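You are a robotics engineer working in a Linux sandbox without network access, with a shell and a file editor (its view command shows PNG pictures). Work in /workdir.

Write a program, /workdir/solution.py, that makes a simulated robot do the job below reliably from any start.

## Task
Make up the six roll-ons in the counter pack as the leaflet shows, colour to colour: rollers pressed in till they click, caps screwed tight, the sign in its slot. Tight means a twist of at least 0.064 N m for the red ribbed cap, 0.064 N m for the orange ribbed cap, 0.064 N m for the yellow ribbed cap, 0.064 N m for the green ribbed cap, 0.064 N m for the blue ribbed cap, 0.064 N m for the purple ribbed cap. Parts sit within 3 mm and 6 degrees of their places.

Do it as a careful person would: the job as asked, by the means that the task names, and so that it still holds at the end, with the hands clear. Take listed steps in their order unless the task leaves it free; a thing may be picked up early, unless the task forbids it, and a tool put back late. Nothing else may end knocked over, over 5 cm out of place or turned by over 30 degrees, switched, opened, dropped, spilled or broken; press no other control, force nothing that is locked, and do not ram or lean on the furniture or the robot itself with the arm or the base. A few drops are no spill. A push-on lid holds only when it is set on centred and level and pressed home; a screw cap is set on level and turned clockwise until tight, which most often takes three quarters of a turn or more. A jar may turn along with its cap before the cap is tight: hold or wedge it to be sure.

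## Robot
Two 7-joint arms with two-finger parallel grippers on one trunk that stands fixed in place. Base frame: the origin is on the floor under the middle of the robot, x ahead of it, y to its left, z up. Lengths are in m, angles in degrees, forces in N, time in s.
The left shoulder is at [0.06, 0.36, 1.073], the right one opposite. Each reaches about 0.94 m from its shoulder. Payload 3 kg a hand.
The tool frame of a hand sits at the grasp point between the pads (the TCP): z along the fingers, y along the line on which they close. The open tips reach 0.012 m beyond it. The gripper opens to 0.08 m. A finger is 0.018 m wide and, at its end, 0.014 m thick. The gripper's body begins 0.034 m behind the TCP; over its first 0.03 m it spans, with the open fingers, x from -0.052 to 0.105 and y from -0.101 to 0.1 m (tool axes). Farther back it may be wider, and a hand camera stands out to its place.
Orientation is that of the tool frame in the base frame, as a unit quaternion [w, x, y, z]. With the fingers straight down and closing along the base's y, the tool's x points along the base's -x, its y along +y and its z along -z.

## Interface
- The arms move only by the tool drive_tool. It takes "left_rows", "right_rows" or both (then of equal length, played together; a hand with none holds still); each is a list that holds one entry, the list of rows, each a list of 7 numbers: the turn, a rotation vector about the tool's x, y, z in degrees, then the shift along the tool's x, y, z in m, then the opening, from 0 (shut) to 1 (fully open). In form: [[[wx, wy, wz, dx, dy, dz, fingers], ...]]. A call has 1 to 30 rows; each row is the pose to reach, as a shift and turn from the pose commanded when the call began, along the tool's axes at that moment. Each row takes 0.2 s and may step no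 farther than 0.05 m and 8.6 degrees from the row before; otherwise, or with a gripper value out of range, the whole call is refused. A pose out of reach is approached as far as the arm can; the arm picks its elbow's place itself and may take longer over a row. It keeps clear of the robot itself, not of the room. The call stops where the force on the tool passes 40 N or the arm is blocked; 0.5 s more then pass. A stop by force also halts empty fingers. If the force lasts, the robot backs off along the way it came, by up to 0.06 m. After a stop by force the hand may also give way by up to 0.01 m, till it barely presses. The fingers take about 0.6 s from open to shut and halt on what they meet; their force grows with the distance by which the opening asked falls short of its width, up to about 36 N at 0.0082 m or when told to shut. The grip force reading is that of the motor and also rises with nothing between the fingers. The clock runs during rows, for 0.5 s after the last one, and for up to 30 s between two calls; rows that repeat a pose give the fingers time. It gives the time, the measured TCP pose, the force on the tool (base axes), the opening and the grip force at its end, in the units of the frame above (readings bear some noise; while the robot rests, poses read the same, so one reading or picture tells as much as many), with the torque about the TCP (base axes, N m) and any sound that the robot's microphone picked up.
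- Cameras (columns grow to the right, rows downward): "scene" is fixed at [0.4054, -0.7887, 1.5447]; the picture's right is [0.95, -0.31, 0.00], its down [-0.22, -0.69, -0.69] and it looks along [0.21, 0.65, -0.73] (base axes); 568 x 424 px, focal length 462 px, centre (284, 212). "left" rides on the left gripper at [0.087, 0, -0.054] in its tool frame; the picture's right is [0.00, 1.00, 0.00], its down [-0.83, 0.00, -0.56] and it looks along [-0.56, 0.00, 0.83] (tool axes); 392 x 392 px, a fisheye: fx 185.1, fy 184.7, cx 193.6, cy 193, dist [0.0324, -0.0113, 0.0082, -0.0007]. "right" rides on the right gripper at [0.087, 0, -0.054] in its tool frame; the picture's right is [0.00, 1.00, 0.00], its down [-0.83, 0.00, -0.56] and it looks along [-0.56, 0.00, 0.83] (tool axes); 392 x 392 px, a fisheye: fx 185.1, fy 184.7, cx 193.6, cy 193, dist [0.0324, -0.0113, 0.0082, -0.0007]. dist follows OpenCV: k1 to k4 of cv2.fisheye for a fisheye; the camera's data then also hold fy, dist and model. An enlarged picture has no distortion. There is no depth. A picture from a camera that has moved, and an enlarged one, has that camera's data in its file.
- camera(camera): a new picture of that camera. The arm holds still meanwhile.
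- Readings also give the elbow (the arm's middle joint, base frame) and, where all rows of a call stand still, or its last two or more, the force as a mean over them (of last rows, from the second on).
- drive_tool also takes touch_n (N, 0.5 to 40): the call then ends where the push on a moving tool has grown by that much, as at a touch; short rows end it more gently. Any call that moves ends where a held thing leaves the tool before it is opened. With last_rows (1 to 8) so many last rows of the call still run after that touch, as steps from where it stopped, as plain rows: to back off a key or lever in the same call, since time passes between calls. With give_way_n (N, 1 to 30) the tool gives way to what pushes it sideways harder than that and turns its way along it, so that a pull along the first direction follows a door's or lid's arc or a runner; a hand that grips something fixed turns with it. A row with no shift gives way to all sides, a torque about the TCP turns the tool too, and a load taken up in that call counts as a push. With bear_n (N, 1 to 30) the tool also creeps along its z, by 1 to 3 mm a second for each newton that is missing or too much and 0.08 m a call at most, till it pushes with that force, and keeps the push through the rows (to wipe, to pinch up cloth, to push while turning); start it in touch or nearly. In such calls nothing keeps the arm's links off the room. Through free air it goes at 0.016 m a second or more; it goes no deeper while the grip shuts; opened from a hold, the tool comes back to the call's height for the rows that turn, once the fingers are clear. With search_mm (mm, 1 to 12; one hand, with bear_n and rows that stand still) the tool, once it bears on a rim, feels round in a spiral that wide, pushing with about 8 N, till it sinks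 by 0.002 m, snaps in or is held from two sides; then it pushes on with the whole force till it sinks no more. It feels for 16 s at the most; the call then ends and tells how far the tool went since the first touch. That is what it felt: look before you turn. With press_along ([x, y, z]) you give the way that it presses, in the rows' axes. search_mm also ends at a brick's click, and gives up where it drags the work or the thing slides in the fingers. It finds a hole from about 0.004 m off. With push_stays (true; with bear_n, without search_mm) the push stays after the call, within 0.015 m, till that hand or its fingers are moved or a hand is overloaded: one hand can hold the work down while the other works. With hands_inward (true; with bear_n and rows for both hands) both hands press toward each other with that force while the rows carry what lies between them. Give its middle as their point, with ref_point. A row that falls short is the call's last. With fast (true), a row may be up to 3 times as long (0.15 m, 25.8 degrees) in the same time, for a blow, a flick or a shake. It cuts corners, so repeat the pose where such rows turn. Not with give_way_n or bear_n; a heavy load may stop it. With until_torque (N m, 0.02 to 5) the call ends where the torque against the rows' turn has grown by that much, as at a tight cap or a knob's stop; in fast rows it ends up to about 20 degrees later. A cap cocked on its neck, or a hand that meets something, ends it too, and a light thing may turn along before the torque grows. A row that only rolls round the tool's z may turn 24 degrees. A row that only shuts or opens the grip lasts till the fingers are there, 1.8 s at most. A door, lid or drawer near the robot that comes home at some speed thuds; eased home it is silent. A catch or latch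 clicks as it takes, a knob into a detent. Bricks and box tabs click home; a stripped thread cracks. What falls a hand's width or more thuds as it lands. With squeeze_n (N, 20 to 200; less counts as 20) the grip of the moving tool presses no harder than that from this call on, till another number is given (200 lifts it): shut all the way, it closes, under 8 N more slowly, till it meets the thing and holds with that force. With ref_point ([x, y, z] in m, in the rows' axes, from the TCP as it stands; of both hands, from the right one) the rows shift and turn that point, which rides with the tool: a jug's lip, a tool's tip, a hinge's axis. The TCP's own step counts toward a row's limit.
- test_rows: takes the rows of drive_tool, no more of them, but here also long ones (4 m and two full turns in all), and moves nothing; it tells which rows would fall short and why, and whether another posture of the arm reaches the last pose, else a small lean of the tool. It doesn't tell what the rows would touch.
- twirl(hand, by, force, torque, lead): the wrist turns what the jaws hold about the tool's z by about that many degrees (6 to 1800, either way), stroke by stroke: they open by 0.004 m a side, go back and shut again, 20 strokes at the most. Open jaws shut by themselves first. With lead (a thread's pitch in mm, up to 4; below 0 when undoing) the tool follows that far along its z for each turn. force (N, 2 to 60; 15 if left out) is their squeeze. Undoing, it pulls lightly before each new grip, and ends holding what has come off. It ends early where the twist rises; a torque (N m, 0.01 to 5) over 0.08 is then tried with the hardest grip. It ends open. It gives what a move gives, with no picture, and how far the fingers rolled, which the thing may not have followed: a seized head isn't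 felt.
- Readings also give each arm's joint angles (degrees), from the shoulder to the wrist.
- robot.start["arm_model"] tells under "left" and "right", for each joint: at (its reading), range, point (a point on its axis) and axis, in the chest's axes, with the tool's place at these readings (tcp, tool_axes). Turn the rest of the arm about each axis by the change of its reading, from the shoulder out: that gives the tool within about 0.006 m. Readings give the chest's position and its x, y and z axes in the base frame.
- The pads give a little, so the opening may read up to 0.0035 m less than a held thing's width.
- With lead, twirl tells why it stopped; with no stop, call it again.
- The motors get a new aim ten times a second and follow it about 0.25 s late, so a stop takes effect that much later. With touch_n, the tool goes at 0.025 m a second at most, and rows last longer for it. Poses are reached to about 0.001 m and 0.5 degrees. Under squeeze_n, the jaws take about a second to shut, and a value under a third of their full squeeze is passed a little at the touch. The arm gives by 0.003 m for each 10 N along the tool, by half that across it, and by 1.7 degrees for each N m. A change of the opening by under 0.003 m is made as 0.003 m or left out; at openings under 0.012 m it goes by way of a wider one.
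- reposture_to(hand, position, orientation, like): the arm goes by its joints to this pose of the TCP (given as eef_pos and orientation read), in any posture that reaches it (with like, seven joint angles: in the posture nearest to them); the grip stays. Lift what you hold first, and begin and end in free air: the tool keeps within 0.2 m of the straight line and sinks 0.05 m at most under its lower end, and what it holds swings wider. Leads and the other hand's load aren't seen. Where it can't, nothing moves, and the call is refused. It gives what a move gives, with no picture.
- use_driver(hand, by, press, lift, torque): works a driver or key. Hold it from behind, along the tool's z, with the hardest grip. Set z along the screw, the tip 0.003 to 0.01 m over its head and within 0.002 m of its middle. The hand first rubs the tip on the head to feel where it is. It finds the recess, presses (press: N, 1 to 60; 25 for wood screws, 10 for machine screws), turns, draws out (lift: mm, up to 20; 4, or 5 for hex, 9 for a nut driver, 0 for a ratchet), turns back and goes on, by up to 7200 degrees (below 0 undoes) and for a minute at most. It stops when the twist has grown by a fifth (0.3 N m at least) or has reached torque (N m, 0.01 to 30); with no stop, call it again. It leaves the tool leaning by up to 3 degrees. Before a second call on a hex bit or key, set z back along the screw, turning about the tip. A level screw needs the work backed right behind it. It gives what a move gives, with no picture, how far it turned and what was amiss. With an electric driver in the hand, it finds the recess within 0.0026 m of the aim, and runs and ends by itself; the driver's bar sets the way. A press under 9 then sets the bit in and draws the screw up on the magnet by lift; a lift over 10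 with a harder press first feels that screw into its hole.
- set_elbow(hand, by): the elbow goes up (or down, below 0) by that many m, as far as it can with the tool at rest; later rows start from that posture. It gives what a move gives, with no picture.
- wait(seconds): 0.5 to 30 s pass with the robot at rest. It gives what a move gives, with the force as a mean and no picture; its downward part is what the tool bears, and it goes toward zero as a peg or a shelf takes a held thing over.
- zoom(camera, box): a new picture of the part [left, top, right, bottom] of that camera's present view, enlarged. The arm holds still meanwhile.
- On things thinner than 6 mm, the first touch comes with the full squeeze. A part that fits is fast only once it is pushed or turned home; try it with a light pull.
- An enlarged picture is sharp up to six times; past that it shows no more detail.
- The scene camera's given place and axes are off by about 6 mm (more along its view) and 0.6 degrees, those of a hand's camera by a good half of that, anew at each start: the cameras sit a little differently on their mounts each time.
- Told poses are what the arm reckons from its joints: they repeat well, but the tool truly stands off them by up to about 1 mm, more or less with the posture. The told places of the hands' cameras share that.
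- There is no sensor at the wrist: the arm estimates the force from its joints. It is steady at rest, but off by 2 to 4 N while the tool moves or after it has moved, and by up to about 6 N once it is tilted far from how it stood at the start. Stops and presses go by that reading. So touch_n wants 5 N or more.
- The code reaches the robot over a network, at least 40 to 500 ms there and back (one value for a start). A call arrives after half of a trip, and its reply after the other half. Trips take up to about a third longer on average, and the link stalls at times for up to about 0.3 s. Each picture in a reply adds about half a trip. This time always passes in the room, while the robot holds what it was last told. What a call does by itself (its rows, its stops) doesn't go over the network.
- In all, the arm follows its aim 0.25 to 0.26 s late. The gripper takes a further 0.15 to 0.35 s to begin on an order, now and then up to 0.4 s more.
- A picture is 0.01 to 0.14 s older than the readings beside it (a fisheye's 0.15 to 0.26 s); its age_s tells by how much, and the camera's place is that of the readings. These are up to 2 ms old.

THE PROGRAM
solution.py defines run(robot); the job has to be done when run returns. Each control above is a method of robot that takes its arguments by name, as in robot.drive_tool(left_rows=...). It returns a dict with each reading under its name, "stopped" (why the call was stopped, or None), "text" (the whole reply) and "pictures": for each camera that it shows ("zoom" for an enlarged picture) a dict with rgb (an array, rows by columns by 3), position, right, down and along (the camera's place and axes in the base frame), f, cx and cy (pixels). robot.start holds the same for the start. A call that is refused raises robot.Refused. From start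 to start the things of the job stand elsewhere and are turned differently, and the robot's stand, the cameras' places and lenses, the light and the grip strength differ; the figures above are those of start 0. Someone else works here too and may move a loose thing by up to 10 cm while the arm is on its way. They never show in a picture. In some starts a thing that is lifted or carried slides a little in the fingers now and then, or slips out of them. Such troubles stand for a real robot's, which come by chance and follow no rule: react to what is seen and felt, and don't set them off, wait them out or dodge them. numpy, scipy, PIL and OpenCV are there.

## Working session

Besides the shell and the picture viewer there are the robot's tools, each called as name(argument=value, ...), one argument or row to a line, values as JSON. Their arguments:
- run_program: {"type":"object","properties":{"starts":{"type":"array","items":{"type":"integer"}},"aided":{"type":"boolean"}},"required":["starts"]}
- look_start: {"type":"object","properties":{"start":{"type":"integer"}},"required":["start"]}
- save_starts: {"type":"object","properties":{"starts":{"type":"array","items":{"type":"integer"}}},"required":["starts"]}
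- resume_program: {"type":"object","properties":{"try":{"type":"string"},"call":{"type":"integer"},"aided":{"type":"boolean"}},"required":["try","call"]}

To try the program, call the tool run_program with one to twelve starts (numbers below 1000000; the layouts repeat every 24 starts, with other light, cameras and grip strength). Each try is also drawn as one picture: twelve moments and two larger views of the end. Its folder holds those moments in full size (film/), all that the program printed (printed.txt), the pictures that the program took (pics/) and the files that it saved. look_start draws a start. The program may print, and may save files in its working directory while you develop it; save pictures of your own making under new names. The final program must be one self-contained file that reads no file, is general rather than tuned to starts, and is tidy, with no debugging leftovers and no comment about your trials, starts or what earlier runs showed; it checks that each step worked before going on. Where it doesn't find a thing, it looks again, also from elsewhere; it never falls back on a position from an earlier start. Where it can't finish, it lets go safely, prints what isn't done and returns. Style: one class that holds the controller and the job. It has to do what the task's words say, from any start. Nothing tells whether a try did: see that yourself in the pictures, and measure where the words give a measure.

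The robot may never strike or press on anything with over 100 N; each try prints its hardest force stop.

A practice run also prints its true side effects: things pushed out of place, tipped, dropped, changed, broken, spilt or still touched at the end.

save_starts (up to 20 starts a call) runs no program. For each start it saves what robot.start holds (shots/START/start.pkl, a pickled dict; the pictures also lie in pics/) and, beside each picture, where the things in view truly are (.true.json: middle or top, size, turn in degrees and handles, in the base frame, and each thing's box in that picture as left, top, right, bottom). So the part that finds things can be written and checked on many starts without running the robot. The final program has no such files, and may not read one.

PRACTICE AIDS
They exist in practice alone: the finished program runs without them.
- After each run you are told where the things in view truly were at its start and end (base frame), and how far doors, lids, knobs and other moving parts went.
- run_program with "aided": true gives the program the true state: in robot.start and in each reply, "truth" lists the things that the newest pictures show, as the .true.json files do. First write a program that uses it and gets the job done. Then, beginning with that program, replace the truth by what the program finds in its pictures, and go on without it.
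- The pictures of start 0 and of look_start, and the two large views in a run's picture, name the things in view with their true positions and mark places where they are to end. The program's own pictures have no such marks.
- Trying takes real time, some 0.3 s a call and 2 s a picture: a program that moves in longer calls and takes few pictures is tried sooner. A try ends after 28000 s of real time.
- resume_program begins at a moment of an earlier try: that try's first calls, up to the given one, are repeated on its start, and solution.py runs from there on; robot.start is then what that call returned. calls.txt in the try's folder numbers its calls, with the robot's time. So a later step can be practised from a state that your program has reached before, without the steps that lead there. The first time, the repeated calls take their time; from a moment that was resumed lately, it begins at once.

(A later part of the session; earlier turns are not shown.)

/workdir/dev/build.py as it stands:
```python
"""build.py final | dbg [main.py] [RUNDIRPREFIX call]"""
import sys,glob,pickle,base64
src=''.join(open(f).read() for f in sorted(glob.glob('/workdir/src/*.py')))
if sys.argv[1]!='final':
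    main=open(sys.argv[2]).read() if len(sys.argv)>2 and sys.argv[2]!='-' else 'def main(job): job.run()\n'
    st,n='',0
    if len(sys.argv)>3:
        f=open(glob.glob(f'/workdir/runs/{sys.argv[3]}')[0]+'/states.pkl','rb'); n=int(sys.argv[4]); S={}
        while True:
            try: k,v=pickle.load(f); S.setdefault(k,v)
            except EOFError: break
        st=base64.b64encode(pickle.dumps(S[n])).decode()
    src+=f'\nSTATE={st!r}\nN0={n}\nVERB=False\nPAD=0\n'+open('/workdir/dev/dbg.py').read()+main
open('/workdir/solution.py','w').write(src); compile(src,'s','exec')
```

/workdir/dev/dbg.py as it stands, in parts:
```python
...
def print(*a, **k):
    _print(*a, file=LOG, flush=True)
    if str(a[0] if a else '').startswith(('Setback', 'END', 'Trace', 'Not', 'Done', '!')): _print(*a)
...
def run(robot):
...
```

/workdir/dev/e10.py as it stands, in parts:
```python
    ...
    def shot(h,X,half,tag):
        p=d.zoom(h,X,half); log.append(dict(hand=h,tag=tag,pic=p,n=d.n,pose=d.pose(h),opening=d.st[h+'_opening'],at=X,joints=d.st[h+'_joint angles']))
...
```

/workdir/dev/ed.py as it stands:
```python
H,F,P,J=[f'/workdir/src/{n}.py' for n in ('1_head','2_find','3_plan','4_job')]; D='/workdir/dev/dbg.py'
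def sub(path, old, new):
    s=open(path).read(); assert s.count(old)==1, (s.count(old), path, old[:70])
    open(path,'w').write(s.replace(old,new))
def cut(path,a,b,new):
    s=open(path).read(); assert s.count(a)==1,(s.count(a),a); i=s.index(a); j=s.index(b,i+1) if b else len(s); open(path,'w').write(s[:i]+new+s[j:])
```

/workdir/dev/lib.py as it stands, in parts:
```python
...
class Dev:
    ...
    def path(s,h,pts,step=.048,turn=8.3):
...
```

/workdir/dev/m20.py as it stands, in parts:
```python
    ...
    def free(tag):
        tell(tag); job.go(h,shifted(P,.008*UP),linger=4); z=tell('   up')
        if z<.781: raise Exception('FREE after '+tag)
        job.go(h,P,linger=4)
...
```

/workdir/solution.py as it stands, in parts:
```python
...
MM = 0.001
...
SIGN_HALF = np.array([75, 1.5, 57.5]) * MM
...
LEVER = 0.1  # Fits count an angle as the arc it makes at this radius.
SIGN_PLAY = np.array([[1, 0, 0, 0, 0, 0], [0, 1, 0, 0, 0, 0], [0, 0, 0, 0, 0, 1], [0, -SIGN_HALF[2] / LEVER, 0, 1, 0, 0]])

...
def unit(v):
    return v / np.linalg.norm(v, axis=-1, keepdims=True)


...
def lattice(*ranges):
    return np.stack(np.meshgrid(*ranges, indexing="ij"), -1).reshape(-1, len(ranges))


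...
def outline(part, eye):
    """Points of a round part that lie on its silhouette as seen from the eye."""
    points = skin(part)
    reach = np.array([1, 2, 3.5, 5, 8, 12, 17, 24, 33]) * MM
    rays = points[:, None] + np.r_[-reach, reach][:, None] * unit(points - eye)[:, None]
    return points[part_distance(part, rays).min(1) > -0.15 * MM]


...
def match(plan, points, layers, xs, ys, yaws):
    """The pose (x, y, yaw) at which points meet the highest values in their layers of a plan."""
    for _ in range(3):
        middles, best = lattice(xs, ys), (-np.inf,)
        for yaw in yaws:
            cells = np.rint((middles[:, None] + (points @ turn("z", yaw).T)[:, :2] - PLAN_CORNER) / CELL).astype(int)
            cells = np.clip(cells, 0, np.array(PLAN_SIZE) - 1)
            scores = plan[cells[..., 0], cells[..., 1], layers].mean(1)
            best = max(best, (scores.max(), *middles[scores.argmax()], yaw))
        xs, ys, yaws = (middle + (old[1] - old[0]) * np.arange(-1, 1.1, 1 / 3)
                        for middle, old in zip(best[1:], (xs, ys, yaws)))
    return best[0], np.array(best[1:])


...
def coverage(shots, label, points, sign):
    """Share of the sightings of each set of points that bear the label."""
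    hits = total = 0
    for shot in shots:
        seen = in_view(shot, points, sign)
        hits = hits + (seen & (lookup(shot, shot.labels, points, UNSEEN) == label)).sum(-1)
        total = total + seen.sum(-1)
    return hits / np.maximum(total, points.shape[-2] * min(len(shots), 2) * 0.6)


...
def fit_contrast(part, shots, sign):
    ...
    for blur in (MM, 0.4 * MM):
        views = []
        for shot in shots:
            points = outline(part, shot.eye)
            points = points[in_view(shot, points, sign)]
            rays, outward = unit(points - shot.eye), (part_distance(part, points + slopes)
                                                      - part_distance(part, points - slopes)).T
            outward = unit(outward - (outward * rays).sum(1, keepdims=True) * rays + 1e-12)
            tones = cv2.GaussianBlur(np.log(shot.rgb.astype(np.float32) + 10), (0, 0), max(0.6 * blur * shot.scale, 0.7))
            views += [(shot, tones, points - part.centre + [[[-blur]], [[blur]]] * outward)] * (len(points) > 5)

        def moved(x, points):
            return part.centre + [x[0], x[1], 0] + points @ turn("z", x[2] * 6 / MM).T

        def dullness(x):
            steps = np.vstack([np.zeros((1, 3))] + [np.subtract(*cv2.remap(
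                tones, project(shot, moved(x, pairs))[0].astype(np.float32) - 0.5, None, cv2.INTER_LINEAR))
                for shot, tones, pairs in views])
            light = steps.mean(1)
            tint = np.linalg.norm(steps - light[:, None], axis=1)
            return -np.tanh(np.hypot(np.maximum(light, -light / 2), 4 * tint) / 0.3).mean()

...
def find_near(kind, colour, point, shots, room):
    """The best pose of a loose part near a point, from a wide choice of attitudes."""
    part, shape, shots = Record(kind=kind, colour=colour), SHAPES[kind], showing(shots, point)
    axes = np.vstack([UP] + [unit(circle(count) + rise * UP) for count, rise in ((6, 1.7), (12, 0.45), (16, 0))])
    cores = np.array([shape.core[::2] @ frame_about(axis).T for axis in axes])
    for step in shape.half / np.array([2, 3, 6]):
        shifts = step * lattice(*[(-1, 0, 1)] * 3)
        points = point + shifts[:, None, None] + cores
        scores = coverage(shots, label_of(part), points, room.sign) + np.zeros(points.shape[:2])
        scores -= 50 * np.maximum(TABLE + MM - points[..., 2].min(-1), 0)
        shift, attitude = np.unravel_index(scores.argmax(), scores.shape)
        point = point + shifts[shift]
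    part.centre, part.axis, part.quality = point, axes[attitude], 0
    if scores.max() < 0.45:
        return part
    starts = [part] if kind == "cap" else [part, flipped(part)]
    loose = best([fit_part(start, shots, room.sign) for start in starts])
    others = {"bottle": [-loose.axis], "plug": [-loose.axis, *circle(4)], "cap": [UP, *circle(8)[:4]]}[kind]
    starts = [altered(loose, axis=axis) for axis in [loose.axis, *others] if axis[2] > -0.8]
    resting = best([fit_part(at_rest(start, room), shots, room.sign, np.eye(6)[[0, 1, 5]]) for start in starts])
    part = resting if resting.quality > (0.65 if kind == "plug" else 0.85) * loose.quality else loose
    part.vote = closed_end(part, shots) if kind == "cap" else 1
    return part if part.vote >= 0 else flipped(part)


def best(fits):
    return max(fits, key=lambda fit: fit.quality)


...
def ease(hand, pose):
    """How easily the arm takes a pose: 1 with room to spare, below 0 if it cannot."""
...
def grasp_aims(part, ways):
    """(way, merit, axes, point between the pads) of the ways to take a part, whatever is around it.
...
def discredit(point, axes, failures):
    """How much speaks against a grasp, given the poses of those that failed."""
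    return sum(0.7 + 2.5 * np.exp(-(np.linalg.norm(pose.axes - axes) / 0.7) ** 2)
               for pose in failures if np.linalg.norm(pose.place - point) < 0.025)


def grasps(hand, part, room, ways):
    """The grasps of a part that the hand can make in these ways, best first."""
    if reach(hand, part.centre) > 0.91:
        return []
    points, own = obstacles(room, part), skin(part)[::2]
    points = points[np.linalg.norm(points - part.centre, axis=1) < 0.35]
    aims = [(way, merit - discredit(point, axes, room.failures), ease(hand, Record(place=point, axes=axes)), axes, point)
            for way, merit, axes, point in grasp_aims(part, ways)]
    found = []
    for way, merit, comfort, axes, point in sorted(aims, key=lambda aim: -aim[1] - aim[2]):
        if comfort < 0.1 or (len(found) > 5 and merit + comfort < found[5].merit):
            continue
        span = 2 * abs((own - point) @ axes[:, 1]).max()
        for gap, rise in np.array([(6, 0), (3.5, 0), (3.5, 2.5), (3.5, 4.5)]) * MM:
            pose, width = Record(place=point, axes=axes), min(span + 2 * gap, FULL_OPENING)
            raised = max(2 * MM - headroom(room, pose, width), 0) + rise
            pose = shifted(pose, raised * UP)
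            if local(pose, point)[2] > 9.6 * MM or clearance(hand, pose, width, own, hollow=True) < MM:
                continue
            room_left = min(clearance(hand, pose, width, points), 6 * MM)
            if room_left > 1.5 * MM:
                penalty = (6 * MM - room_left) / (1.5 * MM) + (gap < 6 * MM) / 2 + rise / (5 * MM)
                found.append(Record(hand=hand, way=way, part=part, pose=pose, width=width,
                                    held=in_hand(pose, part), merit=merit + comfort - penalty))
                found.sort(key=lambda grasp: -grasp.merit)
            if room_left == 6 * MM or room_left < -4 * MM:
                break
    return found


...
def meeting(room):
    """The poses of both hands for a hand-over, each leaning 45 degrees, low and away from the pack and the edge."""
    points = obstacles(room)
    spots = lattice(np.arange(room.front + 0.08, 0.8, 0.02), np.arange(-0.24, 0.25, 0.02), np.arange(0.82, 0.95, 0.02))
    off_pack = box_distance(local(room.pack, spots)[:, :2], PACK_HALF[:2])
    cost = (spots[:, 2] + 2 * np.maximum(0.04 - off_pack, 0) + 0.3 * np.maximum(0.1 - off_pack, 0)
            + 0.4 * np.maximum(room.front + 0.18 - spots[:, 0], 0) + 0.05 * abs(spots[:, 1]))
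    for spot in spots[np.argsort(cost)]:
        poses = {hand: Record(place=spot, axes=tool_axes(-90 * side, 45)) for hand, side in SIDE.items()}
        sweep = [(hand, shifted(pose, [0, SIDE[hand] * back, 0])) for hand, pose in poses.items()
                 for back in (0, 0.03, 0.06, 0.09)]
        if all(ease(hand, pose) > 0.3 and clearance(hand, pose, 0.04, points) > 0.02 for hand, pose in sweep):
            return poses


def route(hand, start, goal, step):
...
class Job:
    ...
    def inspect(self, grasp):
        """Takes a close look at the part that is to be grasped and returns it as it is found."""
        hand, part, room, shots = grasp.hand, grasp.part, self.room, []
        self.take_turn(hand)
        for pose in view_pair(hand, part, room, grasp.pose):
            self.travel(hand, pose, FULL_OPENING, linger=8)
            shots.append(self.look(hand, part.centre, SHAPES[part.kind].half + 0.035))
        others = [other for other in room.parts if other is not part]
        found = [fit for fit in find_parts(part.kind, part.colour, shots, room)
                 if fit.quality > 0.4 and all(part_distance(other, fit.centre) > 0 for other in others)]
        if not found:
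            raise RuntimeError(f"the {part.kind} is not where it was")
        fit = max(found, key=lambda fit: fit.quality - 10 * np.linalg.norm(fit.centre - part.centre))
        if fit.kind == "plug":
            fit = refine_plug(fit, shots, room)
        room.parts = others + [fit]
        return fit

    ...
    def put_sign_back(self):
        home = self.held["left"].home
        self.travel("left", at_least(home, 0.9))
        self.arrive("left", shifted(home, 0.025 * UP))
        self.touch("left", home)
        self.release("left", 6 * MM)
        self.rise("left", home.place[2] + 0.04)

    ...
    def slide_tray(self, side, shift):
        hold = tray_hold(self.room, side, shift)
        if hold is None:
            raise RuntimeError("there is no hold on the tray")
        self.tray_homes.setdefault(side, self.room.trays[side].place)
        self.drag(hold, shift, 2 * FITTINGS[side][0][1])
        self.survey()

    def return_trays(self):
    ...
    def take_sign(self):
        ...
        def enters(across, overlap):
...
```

```bash
cd /workdir && sed -n 391,769p src/4_job.py
```

```text
    def hole_for(self, part):
        if part.kind != "plug":
            return part.colour
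        holes = [hole for hole in range(6) if ("plug", hole) not in self.done]
        return min(holes, key=lambda hole: placed(self.room.pack, HOLES[hole])[1], default=0)

    def set_down(self, hand):
        """Leaves the held part in the open, so that it can be taken in a better way."""
        held, room, options = self.held[hand], self.room, []
        hole = self.hole_for(held)
        self.take_turn(hand)
        for pose in islice(resting_places(hand, held, hole, self.aim[hand].place, room), 100):
            grasp = best_grasp(at_rest(in_room(pose, held), room), hole, room, fetch=False)
            options.append((grasp.merit if grasp else -99, pose))
            if options[-1][0] > 0.5:
                break
        if not options:
            raise RuntimeError(f"there is no room to set the {held.kind} down")
        pose = max(options, key=lambda option: option[0])[1]
        self.travel(hand, shifted(pose, 0.012 * UP), linger=4)
        self.touch(hand, pose, 6)
        self.release(hand)
        self.withdraw(hand, max(pose.place[2] + 0.04, skin(in_room(pose, held))[:, 2].max() + 0.025))
        room.parts.append(at_rest(in_room(pose, held), room))

    def put_sign_back(self):
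        home = self.held["left"].home
        self.travel("left", at_least(home, 0.9))
        self.arrive("left", shifted(home, 0.025 * UP))
        self.touch("left", home)
        self.release("left", 6 * MM)
        self.rise("left", home.place[2] + 0.04)

    def free_hands(self):
        """Sets down what the hands hold and parks them."""
        for hand in sorted(SIDE, key=lambda hand: self.held[hand] is None):
            self.go(hand, self.aim[hand], linger=4)
            if self.held[hand]:
                self.put_sign_back() if self.held[hand].kind == "sign" else self.set_down(hand)
            self.park(hand)

    def drag(self, hold, shift, thickness):
        """Grips a loose thing where it is that thick and draws it along."""
        hand = hold.hand
        self.take_turn(hand)
        self.travel(hand, shifted(hold.pose, 0.045 * UP), hold.width, linger=4)
        if self.touch(hand, hold.pose, 8) > 4 * MM:
            raise RuntimeError("the fingers met something beside their hold")
        self.close_on(hand, Record(kind="hold"), thickness / MM - 4, thickness / MM + 3)
        self.touch(hand, shifted(self.aim[hand], shift), 15, 2 * MM)
        self.release(hand, rock=True)
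        self.withdraw(hand, hold.pose.place[2] + 0.05)

    def wipe(self, hold, shift):
        """Presses the fingertips on a loose thing's top and draws it along."""
        hand = hold.hand
        self.take_turn(hand)
        self.travel(hand, hold.pose, hold.width, linger=4)
        if self.touch(hand, shifted(hold.pose, -0.013 * UP)) < MM:
            raise RuntimeError("the fingertips met nothing")
        pressing = shifted(self.pose(hand), -12 * GIVE * UP)
        self.drive(hand, route(hand, self.aim[hand], pressing, 2 * MM))
        self.touch(hand, shifted(pressing, shift), 15, 2 * MM)
        self.rise(hand, self.aim[hand].place[2] + 0.035)

    def slide_tray(self, side, shift):
        hold = tray_hold(self.room, side, shift)
        if hold is None:
            raise RuntimeError("there is no hold on the tray")
        self.tray_homes.setdefault(side, self.room.trays[side].place)
        self.drag(hold, shift, 2 * FITTINGS[side][0][1])
        self.survey()

    def return_trays(self):
        for side, home in self.tray_homes.items():
            for _ in range(3):
                tray = self.room.trays[side]
                points = obstacles(self.room, tray, *riders(self.room, side))
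                shifts = [share * (home - tray.place) for share in (1, 0.8, 0.6, 0.4)]
                shift = next((shift for shift in shifts if is_free(tray, TRAY_HALF, shift, points)), 0)
                if np.linalg.norm(shift) > 0.02:
                    self.slide_tray(side, shift)

    def pack_slide(self):
        """The hold and the shift that take the pack to where the hands work well on it, or None if it may stay.

        Once it is in use it is moved only if it must be.
        """
        if self.done and is_handy(self.room, 0, UPRIGHT_REACH):
            return None
        shift = pack_shift(self.room)
        length = np.linalg.norm(shift)
        if length < (0.035 if is_handy(self.room, 0, EASY_REACH + 0.008) else MM):
            return None
        shift = shift if self.done else shift / np.ceil(length / LONGEST_WIPE)
        hold = pack_hold(self.room, shift)
        return hold and (hold, shift)

    def slide_pack(self, hold, shift):
        self.drag(hold, shift, 2 * SHAPES["bottle"].radius) if self.done else self.wipe(hold, shift)
        self.room.pack = level_pose(*(self.room.pack.place + shift)[:2], self.room.pack.yaw, PACK_TOP)
        self.room.pack = self.seek_pack(hold.hand)

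    def bring_pack_near(self):
        start = self.room.pack
        for hold, shift in islice(iter(self.pack_slide, None), 7):
            self.slide_pack(hold, shift)
        if self.room.pack is not start:
            self.survey()

    # The job

    def put_in(self, hand, hole):
        """Sets the held part into or onto its place in the pack."""
        held = self.held[hand]
        kind, entry = held.kind, ENTRY[held.kind]
        for _ in range(3):
            axes = self.hover(hand, lambda: setting(hand, held, hole, self.room)).axes
            goal = carrying(held, axes, seated(self.room.pack, kind, hole).centre + PROUD[kind] * UP)
            self.arrive(hand, shifted(goal, (entry + 5 * MM) * UP))
            proud = self.lower_in(hand, goal, entry)
            if proud < -6 * MM:
                self.forget("bottle", hole)
                raise RuntimeError(f"the {kind} met nothing at the {COLOURS[hole]} hole")
            if proud < entry / 2:
                self.release(hand, rock=True)
                self.withdraw(hand, max(goal.place[2] + 0.03, TOP[kind] + 0.022))
                self.done.append((kind, hole))
                return
        raise RuntimeError(f"the {kind} does not go in")

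    def lower_in(self, hand, goal, entry):
        """Lowers the held part by touch, feeling round if it meets a rim. Returns how far above the goal it stops."""
        spare = 8 * MM
        deepest = shifted(goal, -spare * UP)
        if self.touch(hand, deepest) > spare + entry / 2:
            self.bear(hand, 10, 2, search_mm=4, press_along=(-UP @ goal.axes).tolist())
            self.touch(hand, shifted(self.aim[hand], (deepest.place[2] - self.aim[hand].place[2]) * UP))
        return self.pose(hand).place[2] - goal.place[2]

    def over_hole(self, hand, hole, height):
        """The upright pose of the hand over a hole, at the yaw that it has."""
        return Record(place=placed(self.room.pack, HOLES[hole]) * (1 - UP) + height * UP,
                      axes=tool_axes(attitude(hand, self.aim[hand])[1]))

    def feel_top(self, hand, kind, hole):
        """Brings the shut fingertips down on a part in the pack. Returns how far it stands proud of its seat."""
        goal = self.over_hole(hand, hole, TOP[kind] + FINGERTIP)
        self.arrive(hand, at_least(goal, ABOVE_PARTS))
        self.grip(hand, 0)
        self.touch(hand, shifted(goal, -6 * MM * UP), 6)
        proud = self.pose(hand).place[2] - goal.place[2]
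        if proud < -3 * MM:
            self.forget(kind, hole)
            raise RuntimeError(f"there is no {kind} at the {COLOURS[hole]} hole")
        return proud

    def press_plug(self, hand, hole):
        """Presses a plug in till it clicks, or is felt to be home already."""
        for force in (25, 30):
            if "snap" in (self.bear(hand, force, 10).get("heard") or ""):
                return
        if self.feel_top(hand, "plug", hole) > 1.6 * MM:
            raise RuntimeError(f"the plug does not click into the {COLOURS[hole]} bottle")

    def twist_cap(self, hand, hole, force, proud):
        """One stroke on a cap. Returns whether it ran to its end.

        The press keeps the bottle from turning along, up to a twist that grows with it.
        """
        start = self.over_hole(hand, hole, SEAT["cap"] + TWIST_GRIP + proud)
        start.axes = tool_axes(easy_yaw(hand, start) + STROKE / 2)
        self.width[hand] = 0.037
        self.go(hand, Record(place=self.aim[hand].place, axes=start.axes))
        self.arrive(hand, start, 0.01)
        cap = Record(kind="cap", colour=hole, centre=TWIST_GRIP * UP, axis=-UP)
        self.close_on(hand, cap, *OPENINGS["cap"]["direct"])
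        start = self.aim[hand]
        try:
            return not self.bear(hand, force, 7, [Record(place=start.place, axes=start.axes @ turn("z", angle))
                                                  for angle in np.linspace(0, STROKE, 23)])["stopped"]
        finally:
            self.release(hand, 8 * MM, rock=True)

    def screw_cap(self, hand, hole, proud):
        """Runs a cap down, and gives it a hard last stroke once it is felt to be on its seat."""
        self.rise(hand, ABOVE_PARTS)
        for force in (12, 15, 20, 20):
            for height in np.arange(np.clip(proud, MM, 6 * MM), 0.5 * MM, -2 * MM):
                self.twist_cap(hand, hole, force, height)
            self.withdraw(hand, ABOVE_PARTS)
            before, proud = proud, self.feel_top(hand, "cap", hole)
            self.rise(hand, ABOVE_PARTS)
            if proud < (2.2 if before - proud < 0.4 * MM else 1.2) * MM:
                is_tight = any(self.twist_cap(hand, hole, hard, max(proud, 0)) for hard in (30, 28, 26))
                self.withdraw(hand, ABOVE_PARTS)
                if is_tight:
                    return
        raise RuntimeError(f"the {COLOURS[hole]} cap does not run down")

    def secure(self, kind, hole):
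        """Makes sure that a part is there, and presses or screws it home."""
        spot = placed(self.room.pack, HOLES[hole])
        hands = [hand for hand in SIDE if reach(hand, spot) < EASY_REACH + 0.012]
        hand = min(hands or ["left"], key=lambda hand: np.linalg.norm(self.aim[hand].place - spot))
        self.take_turn(hand)
        self.hover(hand, lambda: self.over_hole(hand, hole, TOP[kind]))
        proud = self.feel_top(hand, kind, hole)
        if kind == "plug":
            self.press_plug(hand, hole)
        elif kind == "cap":
            self.screw_cap(hand, hole, proud)
        self.fast.append((kind, hole))
        self.rise(hand, ABOVE_PARTS + 0.01)

    def set_aside(self, grasp):
        part = self.attempt(self.inspect, grasp)
        for fetch in grasps(grasp.hand, part, self.room, ["fetch"])[:1]:
            self.attempt(self.pick, fetch)
            self.set_down(fetch.hand)

    def clearings(self, part, stuck):
        """The ways to clear the space around a part, as (merit, action, the room after it, the part in that).

        If the part is stuck as things are, what is farther off is moved too.
        """
        room, index = self.room, [other is part for other in self.room.parts].index(True)
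        for other in room.parts:
            if other is not part and part_distance(other, part.centre) < (0.1 if stuck else 0.04):
                rest = altered(room, parts=[one for one in room.parts if one is not other])
                for fetch in [grasp for hand in SIDE for grasp in grasps(hand, other, room, ["fetch"])[:1]]:
                    yield min(fetch.merit, 0), partial(self.set_aside, fetch), rest, part
        for side, tray in room.trays.items():
            if box_distance(local(tray, part.centre)[:2], TRAY_HALF) < (0.25 if stuck else 0.12):
                for shift in tray_shifts(room, side):
                    slid = after_slide(room, side, shift)
                    yield -1, partial(self.slide_tray, side, shift), slid, slid.parts[index]
        if stuck and self.done and box_distance(local(room.pack, part.centre)[:2], PACK_HALF[:2]) < 0.2:
            for hold, shift in pack_dodges(room):
                yield -1.5, partial(self.slide_pack, hold, shift), altered(room, pack=shifted(room.pack, shift)), part

    def make_room(self, parts, merit):
        """Moves a neighbour, a tray or the pack, if that gives a grasp with a better merit."""
        options = []
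        for part in parts:
            for toll, action, room, moved in self.clearings(part, merit < -4.5):
                after = best_grasp(moved, self.hole_for(part), room)
                options += [(after.merit + toll, action)] if after else []
        gain, action = max(options, key=lambda option: option[0], default=(-np.inf, None))
        if gain > merit + 0.5:
            action()
        return gain > merit + 0.5

    def advance(self, kind):
        """Puts in the handiest part of a kind, or makes one handier."""
        parts = sorted((part for part in self.room.parts if part.kind == kind), key=lambda part: part.centre[0])
        if not parts:  # They may have dropped into their places, which secure() will tell.
            self.done += [(kind, hole) for hole in range(6) if (kind, hole) not in self.done]
            return
        grasp = None
        for fetch, part in product((False, True), parts):
            option = best_grasp(part, self.hole_for(part), self.room, fetch)
            if option and (grasp is None or option.merit > grasp.merit):
                grasp = option
            if grasp and grasp.merit > -1:
                break
        if (grasp is None or grasp.merit < -2.5) and self.make_room(parts, grasp.merit if grasp else -99):
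            return
        if grasp is None:
            raise RuntimeError(f"there is no way to grasp a {kind}")
        part = self.attempt(self.inspect, grasp)
        grasp = best_grasp(part, self.hole_for(part), self.room)
        if grasp is None:
            return
        way = self.attempt(self.pick, grasp)
        if way == "fetch":
            self.set_down(grasp.hand)
        else:
            self.put_in(self.hand_over(grasp.hand) if way == "hand over" else grasp.hand, self.hole_for(part))

    def take_sign(self):
        if self.room.sign is None:
            raise RuntimeError("the sign was not found")
        if sign_grasp(self.room) is None:
            for shift in tray_shifts(self.room, "left"):
                if sign_grasp(after_slide(self.room, "left", shift)):
                    self.slide_tray("left", shift)
                    return
        room, shots = self.room, []
        self.take_turn("left")
        along, facing = room.sign.axes.T[:2]
        views = [view for view in viewpoints("left", room.sign.place, (0.3,), (45, 60), obstacles(room))
                 if abs(view.back @ facing) > 0.5]
        for view in max(permutations(views, 2), key=lambda pair: (pair[0].back - pair[1].back) @ along, default=[]):
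            self.travel("left", view.pose, FULL_OPENING, linger=8)
            shots.append(self.look("left", room.sign.place, 0.1))
        room.sign, quality = fit_sign(room.sign, shots, SIGN_PLAY)
        held = sign_grasp(room)
        if quality < 0.5 or held is None:
            raise RuntimeError("the sign is not where it can be taken")
        back = -held.pose.axes[:, 2]
        self.travel("left", shifted(held.pose, 0.04 * back), 0.016)
        self.arrive("left", shifted(held.pose, 0.035 * back))
        if self.touch("left", held.pose) > 4 * MM:
            raise RuntimeError("the fingers met the sign's edge")
        self.close_on("left", held, 0.7, 5)
        self.go("left", held.home, 2 * MM)
        self.go("left", shifted(held.home, 0.03 * UP), 3 * MM)
        room.sign = None

    def slot_sign(self):
        """Feels for the slot with one corner, draws that to the slot's end, levels the sign and lowers it."""
        held = self.held["left"]

        def pose(along, across, depth, slant):
            return sign_setting(held, self.room.pack, along * MM, across * MM, depth * MM, slant)

        def enters(across, overlap):
            self.arrive("left", pose(-5, across, -5, SIGN_SLANT))
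            if self.touch("left", pose(-5, across, 9, SIGN_SLANT), 5) > 4 * MM:
                return False
            self.go("left", pose(overlap, across, 9, SIGN_SLANT), 2 * MM)
            for slant in (8, 5, 2.5, 0):
                self.touch("left", pose(overlap, across, 9, slant))
            return self.touch("left", pose(overlap - 0.5, across, 24, 0)) < 7 * MM

        for overlap in (2, 4):
            for across in (0, 0.7, -0.7, 1.4, -1.4):
                self.hover("left", lambda: pose(0, 0, -20, 0))
                if enters(across, overlap):
                    self.release("left", 6 * MM)
                    self.sign_in, self.room.sign = True, slotted_sign(self.room.pack)
                    self.rise("left", 0.92)
                    return
        raise RuntimeError("the sign does not go in")

    def advance_job(self):
        """Does the next step. Returns False if there is none."""
        loose = [entry for entry in self.done if entry not in self.fast]
        missing = [kind for kind in SHAPES for hole in range(6) if (kind, hole) not in self.done]
        if self.sign_in:
            return False
        if self.held["left"]:
            self.slot_sign()
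        else:
            self.bring_pack_near()
            self.secure(*loose[0]) if loose else self.advance(missing[0]) if missing else self.take_sign()
        return True

    def undone(self):
        parts = [f"{COLOURS[hole]} {kind}" for kind in SHAPES for hole in range(6) if (kind, hole) not in self.fast]
        return parts + ["sign"] * (not self.sign_in or self.room.sign is None)

    def run(self):
        while self.steps_left > 0:
            try:
                self.free_hands()
                self.survey()
                while self.steps_left > 0 and self.advance_job():
                    self.steps_left -= 1
                if self.sign_in:
                    self.survey()
                    self.return_trays()
                break
            except (RuntimeError, self.robot.Refused) as setback:
                print(f"Setback: {setback}.")
                self.steps_left -= 4
        for _ in range(3):
            try:
                self.free_hands()
                break
            except (RuntimeError, self.robot.Refused) as setback:
                print(f"Setback: {setback}.")
        print(f"Not done: {', '.join(self.undone())}." if self.undone() else "Done.")


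def run(robot):
    Job(robot).run()
```

```bash
cd /workdir && export OMP_NUM_THREADS=1 OPENBLAS_NUM_THREADS=1 && python3 - <<'EOF'
import sys; sys.path.insert(0,'/workdir/dev')
from ed import *
sub(H,"""SIGN_PLAY = np.array([[1, 0, 0, 0, 0, 0], [0, 1, 0, 0, 0, 0], [0, 0, 0, 0, 0, 1], [0, -SIGN_HALF[2] / LEVER, 0, 1, 0, 0]])""",
"""SIGN_PLAY = np.vstack([np.eye(6)[[0, 1, 5]], [0, -SIGN_HALF[2] / LEVER, 0, 1, 0, 0]])  # It slides, turns and leans.""")
sub(H,"""    reach = np.array([1, 2, 3.5, 5, 8, 12, 17, 24, 33]) * MM
    rays = points[:, None] + np.r_[-reach, reach][:, None] * unit(points - eye)[:, None]""",
"""    steps = np.array([1, 2, 3.5, 5, 8, 12, 17, 24, 33]) * MM
    rays = points[:, None] + np.r_[-steps, steps][:, None] * unit(points - eye)[:, None]""")
sub(H,"middles, best = lattice(xs, ys), (-np.inf,)","middles, peak = lattice(xs, ys), (-np.inf,)")
sub(H,"best = max(best, (scores.max(), *middles[scores.argmax()], yaw))","peak = max(peak, (scores.max(), *middles[scores.argmax()], yaw))")
sub(H,"zip(best[1:], (xs, ys, yaws)))\n    return best[0], np.array(best[1:])","zip(peak[1:], (xs, ys, yaws)))\n    return peak[0], np.array(peak[1:])")
sub(F,"""            tones = cv2.GaussianBlur(np.log(shot.rgb.astype(np.float32) + 10), (0, 0), max(0.6 * blur * shot.scale, 0.7))
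""","""            tones = np.log(shot.rgb.astype(np.float32) + 10)
            tones = cv2.GaussianBlur(tones, (0, 0), max(0.6 * blur * shot.scale, 0.7))
""")
sub(F,"""        def dullness(x):
""","""        def dullness(x):
            \"\"\"The less light and tint change across the outline, the higher.\"\"\"
""")
sub(F,"shift, attitude = np.unravel_index","shift, likeliest = np.unravel_index")
sub(F,"point, axes[attitude], 0","point, axes[likeliest], 0")
sub(F,"points.shape[-2] * min(len(shots), 2) * 0.6)","points.shape[-2] * np.clip(len(shots), 1, 2) * 0.6)")
sub(P,"""    aims = [(way, merit - discredit(point, axes, room.failures), ease(hand, Record(place=point, axes=axes)), axes, point)
            for way, merit, axes, point in grasp_aims(part, ways)]""",
"""    aims = [(way, merit - discredit(point, axes, room.failures), ease(hand, Record(place=point, axes=axes)),
             axes, point) for way, merit, axes, point in grasp_aims(part, ways)]""")
sub(P,"""for hand, pose in sweep):
            return poses
""","""for hand, pose in sweep):
            return poses
    raise RuntimeError("there is no room for a hand-over")
""")
sub(J,"""        others = [other for other in room.parts if other is not part]
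        found = [fit""","""        if not shots:
            raise RuntimeError(f"there is no view of the {part.kind}")
        others = [other for other in room.parts if other is not part]
        found = [fit""")
sub(J,"""    def put_sign_back(self):
""","""    def put_sign_back(self):
        \"\"\"Stands the held sign in its holder on the tray.\"\"\"
""")
sub(J,"""    def slide_tray(self, side, shift):
""","""    def slide_tray(self, side, shift):
        \"\"\"Draws a tray along by one of its racks, and looks where everything is then.\"\"\"
""")
sub(J,"""    def return_trays(self):
""","""    def return_trays(self):
        \"\"\"Slides the trays back to where they stood, as far as the way is free.\"\"\"
""")
sub(J,"""    def take_sign(self):
""","""    def take_sign(self):
        \"\"\"Lifts the sign out of its holder, or slides its tray if the left hand cannot take it where it is.\"\"\"
""")
sub(J,"""        def enters(across, overlap):
""","""        def enters(across, overlap):
            \"\"\"One attempt, aimed so many mm across the slot and beyond its end.\"\"\"
""")
sub(J,"""    def run(self):
        while""","""    def run(self):
        \"\"\"Works step by step; after a setback it frees the hands, looks again and goes on from what it finds.\"\"\"
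        setbacks = (RuntimeError, ValueError, LookupError, self.robot.Refused)
        while""")
s=open(J).read()
assert s.count("except (RuntimeError, self.robot.Refused) as setback:")==2
open(J,'w').write(s.replace("except (RuntimeError, self.robot.Refused) as setback:","except setbacks as setback:"))
EOF
python3 dev/build.py final && python3 dev/lint.py && grep -n "dbg\|truth\|open(\|pickle\|debug\|start [0-9]\|run [0-9]" solution.py; cat dev/dbg.py
```

```text
unused top ['run']
unused methods ['__init__']
unused fields []
no doc ['__init__']
1940 lines


# ---- debugging harness (aided runs only) ----
import pickle, time, base64, traceback
np.set_printoptions(precision=1, suppress=True, linewidth=200)
_print = print; LOG = open('log.txt', 'w')
def print(*a, **k):
    _print(*a, file=LOG, flush=True)
    if str(a[0] if a else '').startswith(('Setback', 'END', 'Trace', 'Not', 'Done', '!')): _print(*a)
MAX_SETBACKS = 5
class Spy:
    def __init__(s, robot): s.r, s.n, s.truth, s.start, s.Refused, s.t = robot, N0, robot.start.get('truth') or [], dict(robot.start), robot.Refused, 0; s.last = {}
    def __getattr__(s, name):
        def f(**k):
            r = getattr(s.r, name)(**k); s.n += 1; s.t = r.get('t', s.t); s.last = r
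            if r.get('truth') is not None: s.truth = r['truth']
            extra = [l for l in r['text'].split('\n') if not any(l.startswith(w) for w in ('left_', 'right_', 'chest', 't:')) and 'stops so far' not in l and 'joints allow' not in l] if name != 'zoom' else []
            if extra and (VERB or 'touch_n' not in k): print(f'   [{s.n}]', ' | '.join(extra)[:260])
            return r
        return f
def brief(a):
    if isinstance(a, Record):
        if hasattr(a, 'way'): return f'{a.hand} {a.way} m{a.merit:.1f} {a.part.kind}{a.part.colour} {a.part.centre*1e3} yaw{attitude(a.hand,a.pose)[1]-easy_yaw(a.hand,a.pose):.0f} lean{np.degrees(np.linalg.norm(attitude(a.hand,a.pose)[0])):.0f}'
        return ''
    if isinstance(a, np.ndarray): return str(a * 1e3)
    return str(a) if isinstance(a, (str, int, float)) else ''
class Dbg(Job):
    def err(s, p):
        T = [t for t in s.robot.truth if p.kind in t['name'] and (p.colour is None or COLOURS[p.colour] in t['name'])]
        if not T: return None, 'no truth'
        t = min(T, key=lambda t: np.linalg.norm(p.centre - t['centre'])); e = (np.array(t['centre']) - p.centre) * 1e3
        if p.kind == 'plug' and np.linalg.norm(e) > 15: return None, 'no truth'
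        return e, f"tilt {t['tilt']} (est {np.degrees(np.arccos(np.clip(p.axis[2], -1, 1))):.0f})"
    def pack_err(s):
        T = [t for t in s.robot.truth if 'pack' in t['name']]
        return f"pack err {(T[0]['centre'] - s.room.pack.place)[:2] * 1e3} {wrapped(T[0]['yaw'] - s.room.pack.yaw):.1f}" if T else ''
    def look(s, hand, point, half):
        p = super().look(hand, point, half)
        open('shots.pkl', 'ab').write(pickle.dumps((s.robot.n, {k: v for k, v in vars(p).items() if k not in ('rgb', 'labels', 'gaps')}, s.mount[hand], s.white[hand], s.robot.truth))); return p
    def survey(s):
        super().survey(); r = s.room
        print('  survey', s.pack_err(), 'sign', r.sign is not None, ' '.join(f'{p.kind[0]}{p.colour if p.colour is not None else ""}:{p.quality*100:.0f}' for p in r.parts), 'mount', s.mount['left'] * 1e3, s.mount['right'] * 1e3)
    def sight_pack(s, hand, above):
        old = s.room.pack
        try: return super().sight_pack(hand, above)
        finally:
            o = f'  sight {s.pack_err()} moved {(s.room.pack.place - old.place)[:2] * 1e3} {s.room.pack.yaw-old.yaw:.1f}'
            if s.held[hand] and s.held[hand].kind != 'sign':
                e, t = s.err(in_room(s.pose(hand), s.held[hand])); o += f' HELD {s.held[hand].kind} {None if e is None else e @ s.pose(hand).axes} {t}'
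                if e is not None and np.linalg.norm(e) > 4: o = '!' + o
            if s.held[hand] and s.held[hand].kind == 'sign':
                T = [t for t in s.robot.truth if 'sign' in t['name']]
                if T: o += f" HELD sign {(T[0]['centre'] - placed(s.pose(hand), s.held[hand].place)) @ s.pose(hand).axes * 1e3} tilt {T[0]['tilt']}"
            print(o)
    def inspect(s, g):
        p = super().inspect(g); print(f'  INSP {p.kind} q{p.quality:.2f} vote {p.vote:.2f} err', *s.err(p)); return p
    def rocking(s, hand):
        r = super().rocking(hand)
        if len(r) < 8: print('  rocking', len(r) // 4)
        return r
    def touch(s, hand, goal, *a):
        import inspect as I
        if I.stack()[1].function == 'withdraw': print('! came along', s.robot.n, s.opening(hand))
        d = super().touch(hand, goal, *a); print(f'  touch [{s.robot.n}] short {d*1e3:.1f} z {s.pose(hand).place[2]*1e3:.1f} F{np.array(s.readings[hand+"_force"])}'); return d
    def bear(s, hand, force, still, poses=(), **o):
        r = super().bear(hand, force, still, poses, **o); print(f'  bear [{s.robot.n}] {force} {"search" if "search_mm" in o else ""} at {s.pose(hand).place*1e3} F{np.array(s.readings[hand+"_force"])} op {s.opening(hand)*1e3:.1f}'); return r
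    def close_on(s, hand, held, a, b):
        super().close_on(hand, held, a, b); print(f'  grip {s.opening(hand)*1e3:.1f} F{np.array(s.readings[hand+"_force"])}')
    def rise(s, hand, height):
        import inspect as I
        if I.stack()[1].function == 'wipe': print('  wiped F', np.array(s.readings[hand+'_force']), s.pose(hand).place*1e3)
        super().rise(hand, height)
    def leave_edge(s, hand):
        a = s.aim[hand].place; super().leave_edge(hand)
        if s.aim[hand].place[0] > a[0] + .01: print('  inland', (s.aim[hand].place - a) * 1e3)
    def clings(s, hand, held, gap):
        r = super().clings(hand, held, gap); e = s.err(in_room(s.pose(hand), held))[0]; y = None if e is None else round((e @ s.pose(hand).axes)[1], 1)
        print(('!' if not r and (y and abs(y) > .8 * gap / MM) else '') + f'  clings [{s.robot.n}] {r} true y {y}'); return r
    def free_hands(s):
        s.setbacks = getattr(s, 'setbacks', -1) + 1
        if 'left the tool' in str(getattr(s.robot, 'last', {}).get('stopped')) or s.sign_in: s.setbacks -= 1
        if s.setbacks > MAX_SETBACKS: raise Exception('too many setbacks')
        super().free_hands()
    def advance(s, kind):
        s.idle = getattr(s, 'idle', 0) + 1 if getattr(s, 'ndone', -1) == len(s.done) else 0; s.ndone = len(s.done)
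        if s.idle > 6: raise Exception('no progress')
        super().advance(kind)
    def checkpoint(s):
        st = {k: v for k, v in vars(s).items() if k not in ('robot', 'lens', 'readings')}
        st['lens'] = {h: {**{k: s.lens[h][k] for k in ('f', 'cx', 'cy')}, 'rgb': [0] * 392} for h in SIDE}
        st['readings'] = {k: v for k, v in s.readings.items() if k not in ('pictures', 'truth')}
        open('states.pkl', 'ab').write(pickle.dumps((s.robot.n, st)))
def logged(name, save):
    inner = getattr(Dbg, name)
    def f(s, *a, **k):
        if save: s.checkpoint()
        print(f'{"*" if save else ""}[{s.robot.n} t{s.robot.t:.0f} c{time.process_time():.0f} q{s.readings["left_joint angles"][2]:.0f},{s.readings["right_joint angles"][2]:.0f}] {name}', *map(brief, a))
        try: return inner(s, *a, **k)
        except RuntimeError: s.checkpoint(); raise
    setattr(Dbg, name, f)
for name in ('pick', 'hand_over', 'put_in', 'set_down', 'slide_tray', 'make_room', 'advance', 'secure', 'drag', 'wipe', 'set_aside', 'take_sign', 'slot_sign', 'survey', 'seek_pack', 'free_hands'):
    if hasattr(Dbg, name): logged(name, name in ('advance', 'secure', 'take_sign', 'slot_sign', 'put_in', 'hand_over', 'free_hands', 'slide_tray'))
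def run(robot):
    spy = Spy(robot)
    if STATE:
        job = Dbg.__new__(Dbg); vars(job).update(pickle.loads(base64.b64decode(STATE))); job.robot = spy
    else: job = Dbg(spy)
    try: main(job)
    except Exception as e: print('Trace', e if type(e) is Exception else traceback.format_exc()[-420:])
    print('END', spy.n, 'calls t', spy.t, 'cpu %.0f' % time.process_time(), 'done', len(job.done), 'fast', len(job.fast), 'sign', job.sign_in)
```

```bash
cd /workdir && cp -r src tmp/src_054 && cp solution.py tmp/solution_054.py && python3 -c "
import importlib.util
s=importlib.util.spec_from_file_location('s','solution.py'); m=importlib.util.module_from_spec(s); s.loader.exec_module(m); print(m.SIGN_PLAY)"
```

```text
[[ 1.     0.     0.     0.     0.     0.   ]
 [ 0.     1.     0.     0.     0.     0.   ]
 [ 0.     0.     0.     0.     0.     1.   ]
 [ 0.    -0.575  0.     1.     0.     0.   ]]
```

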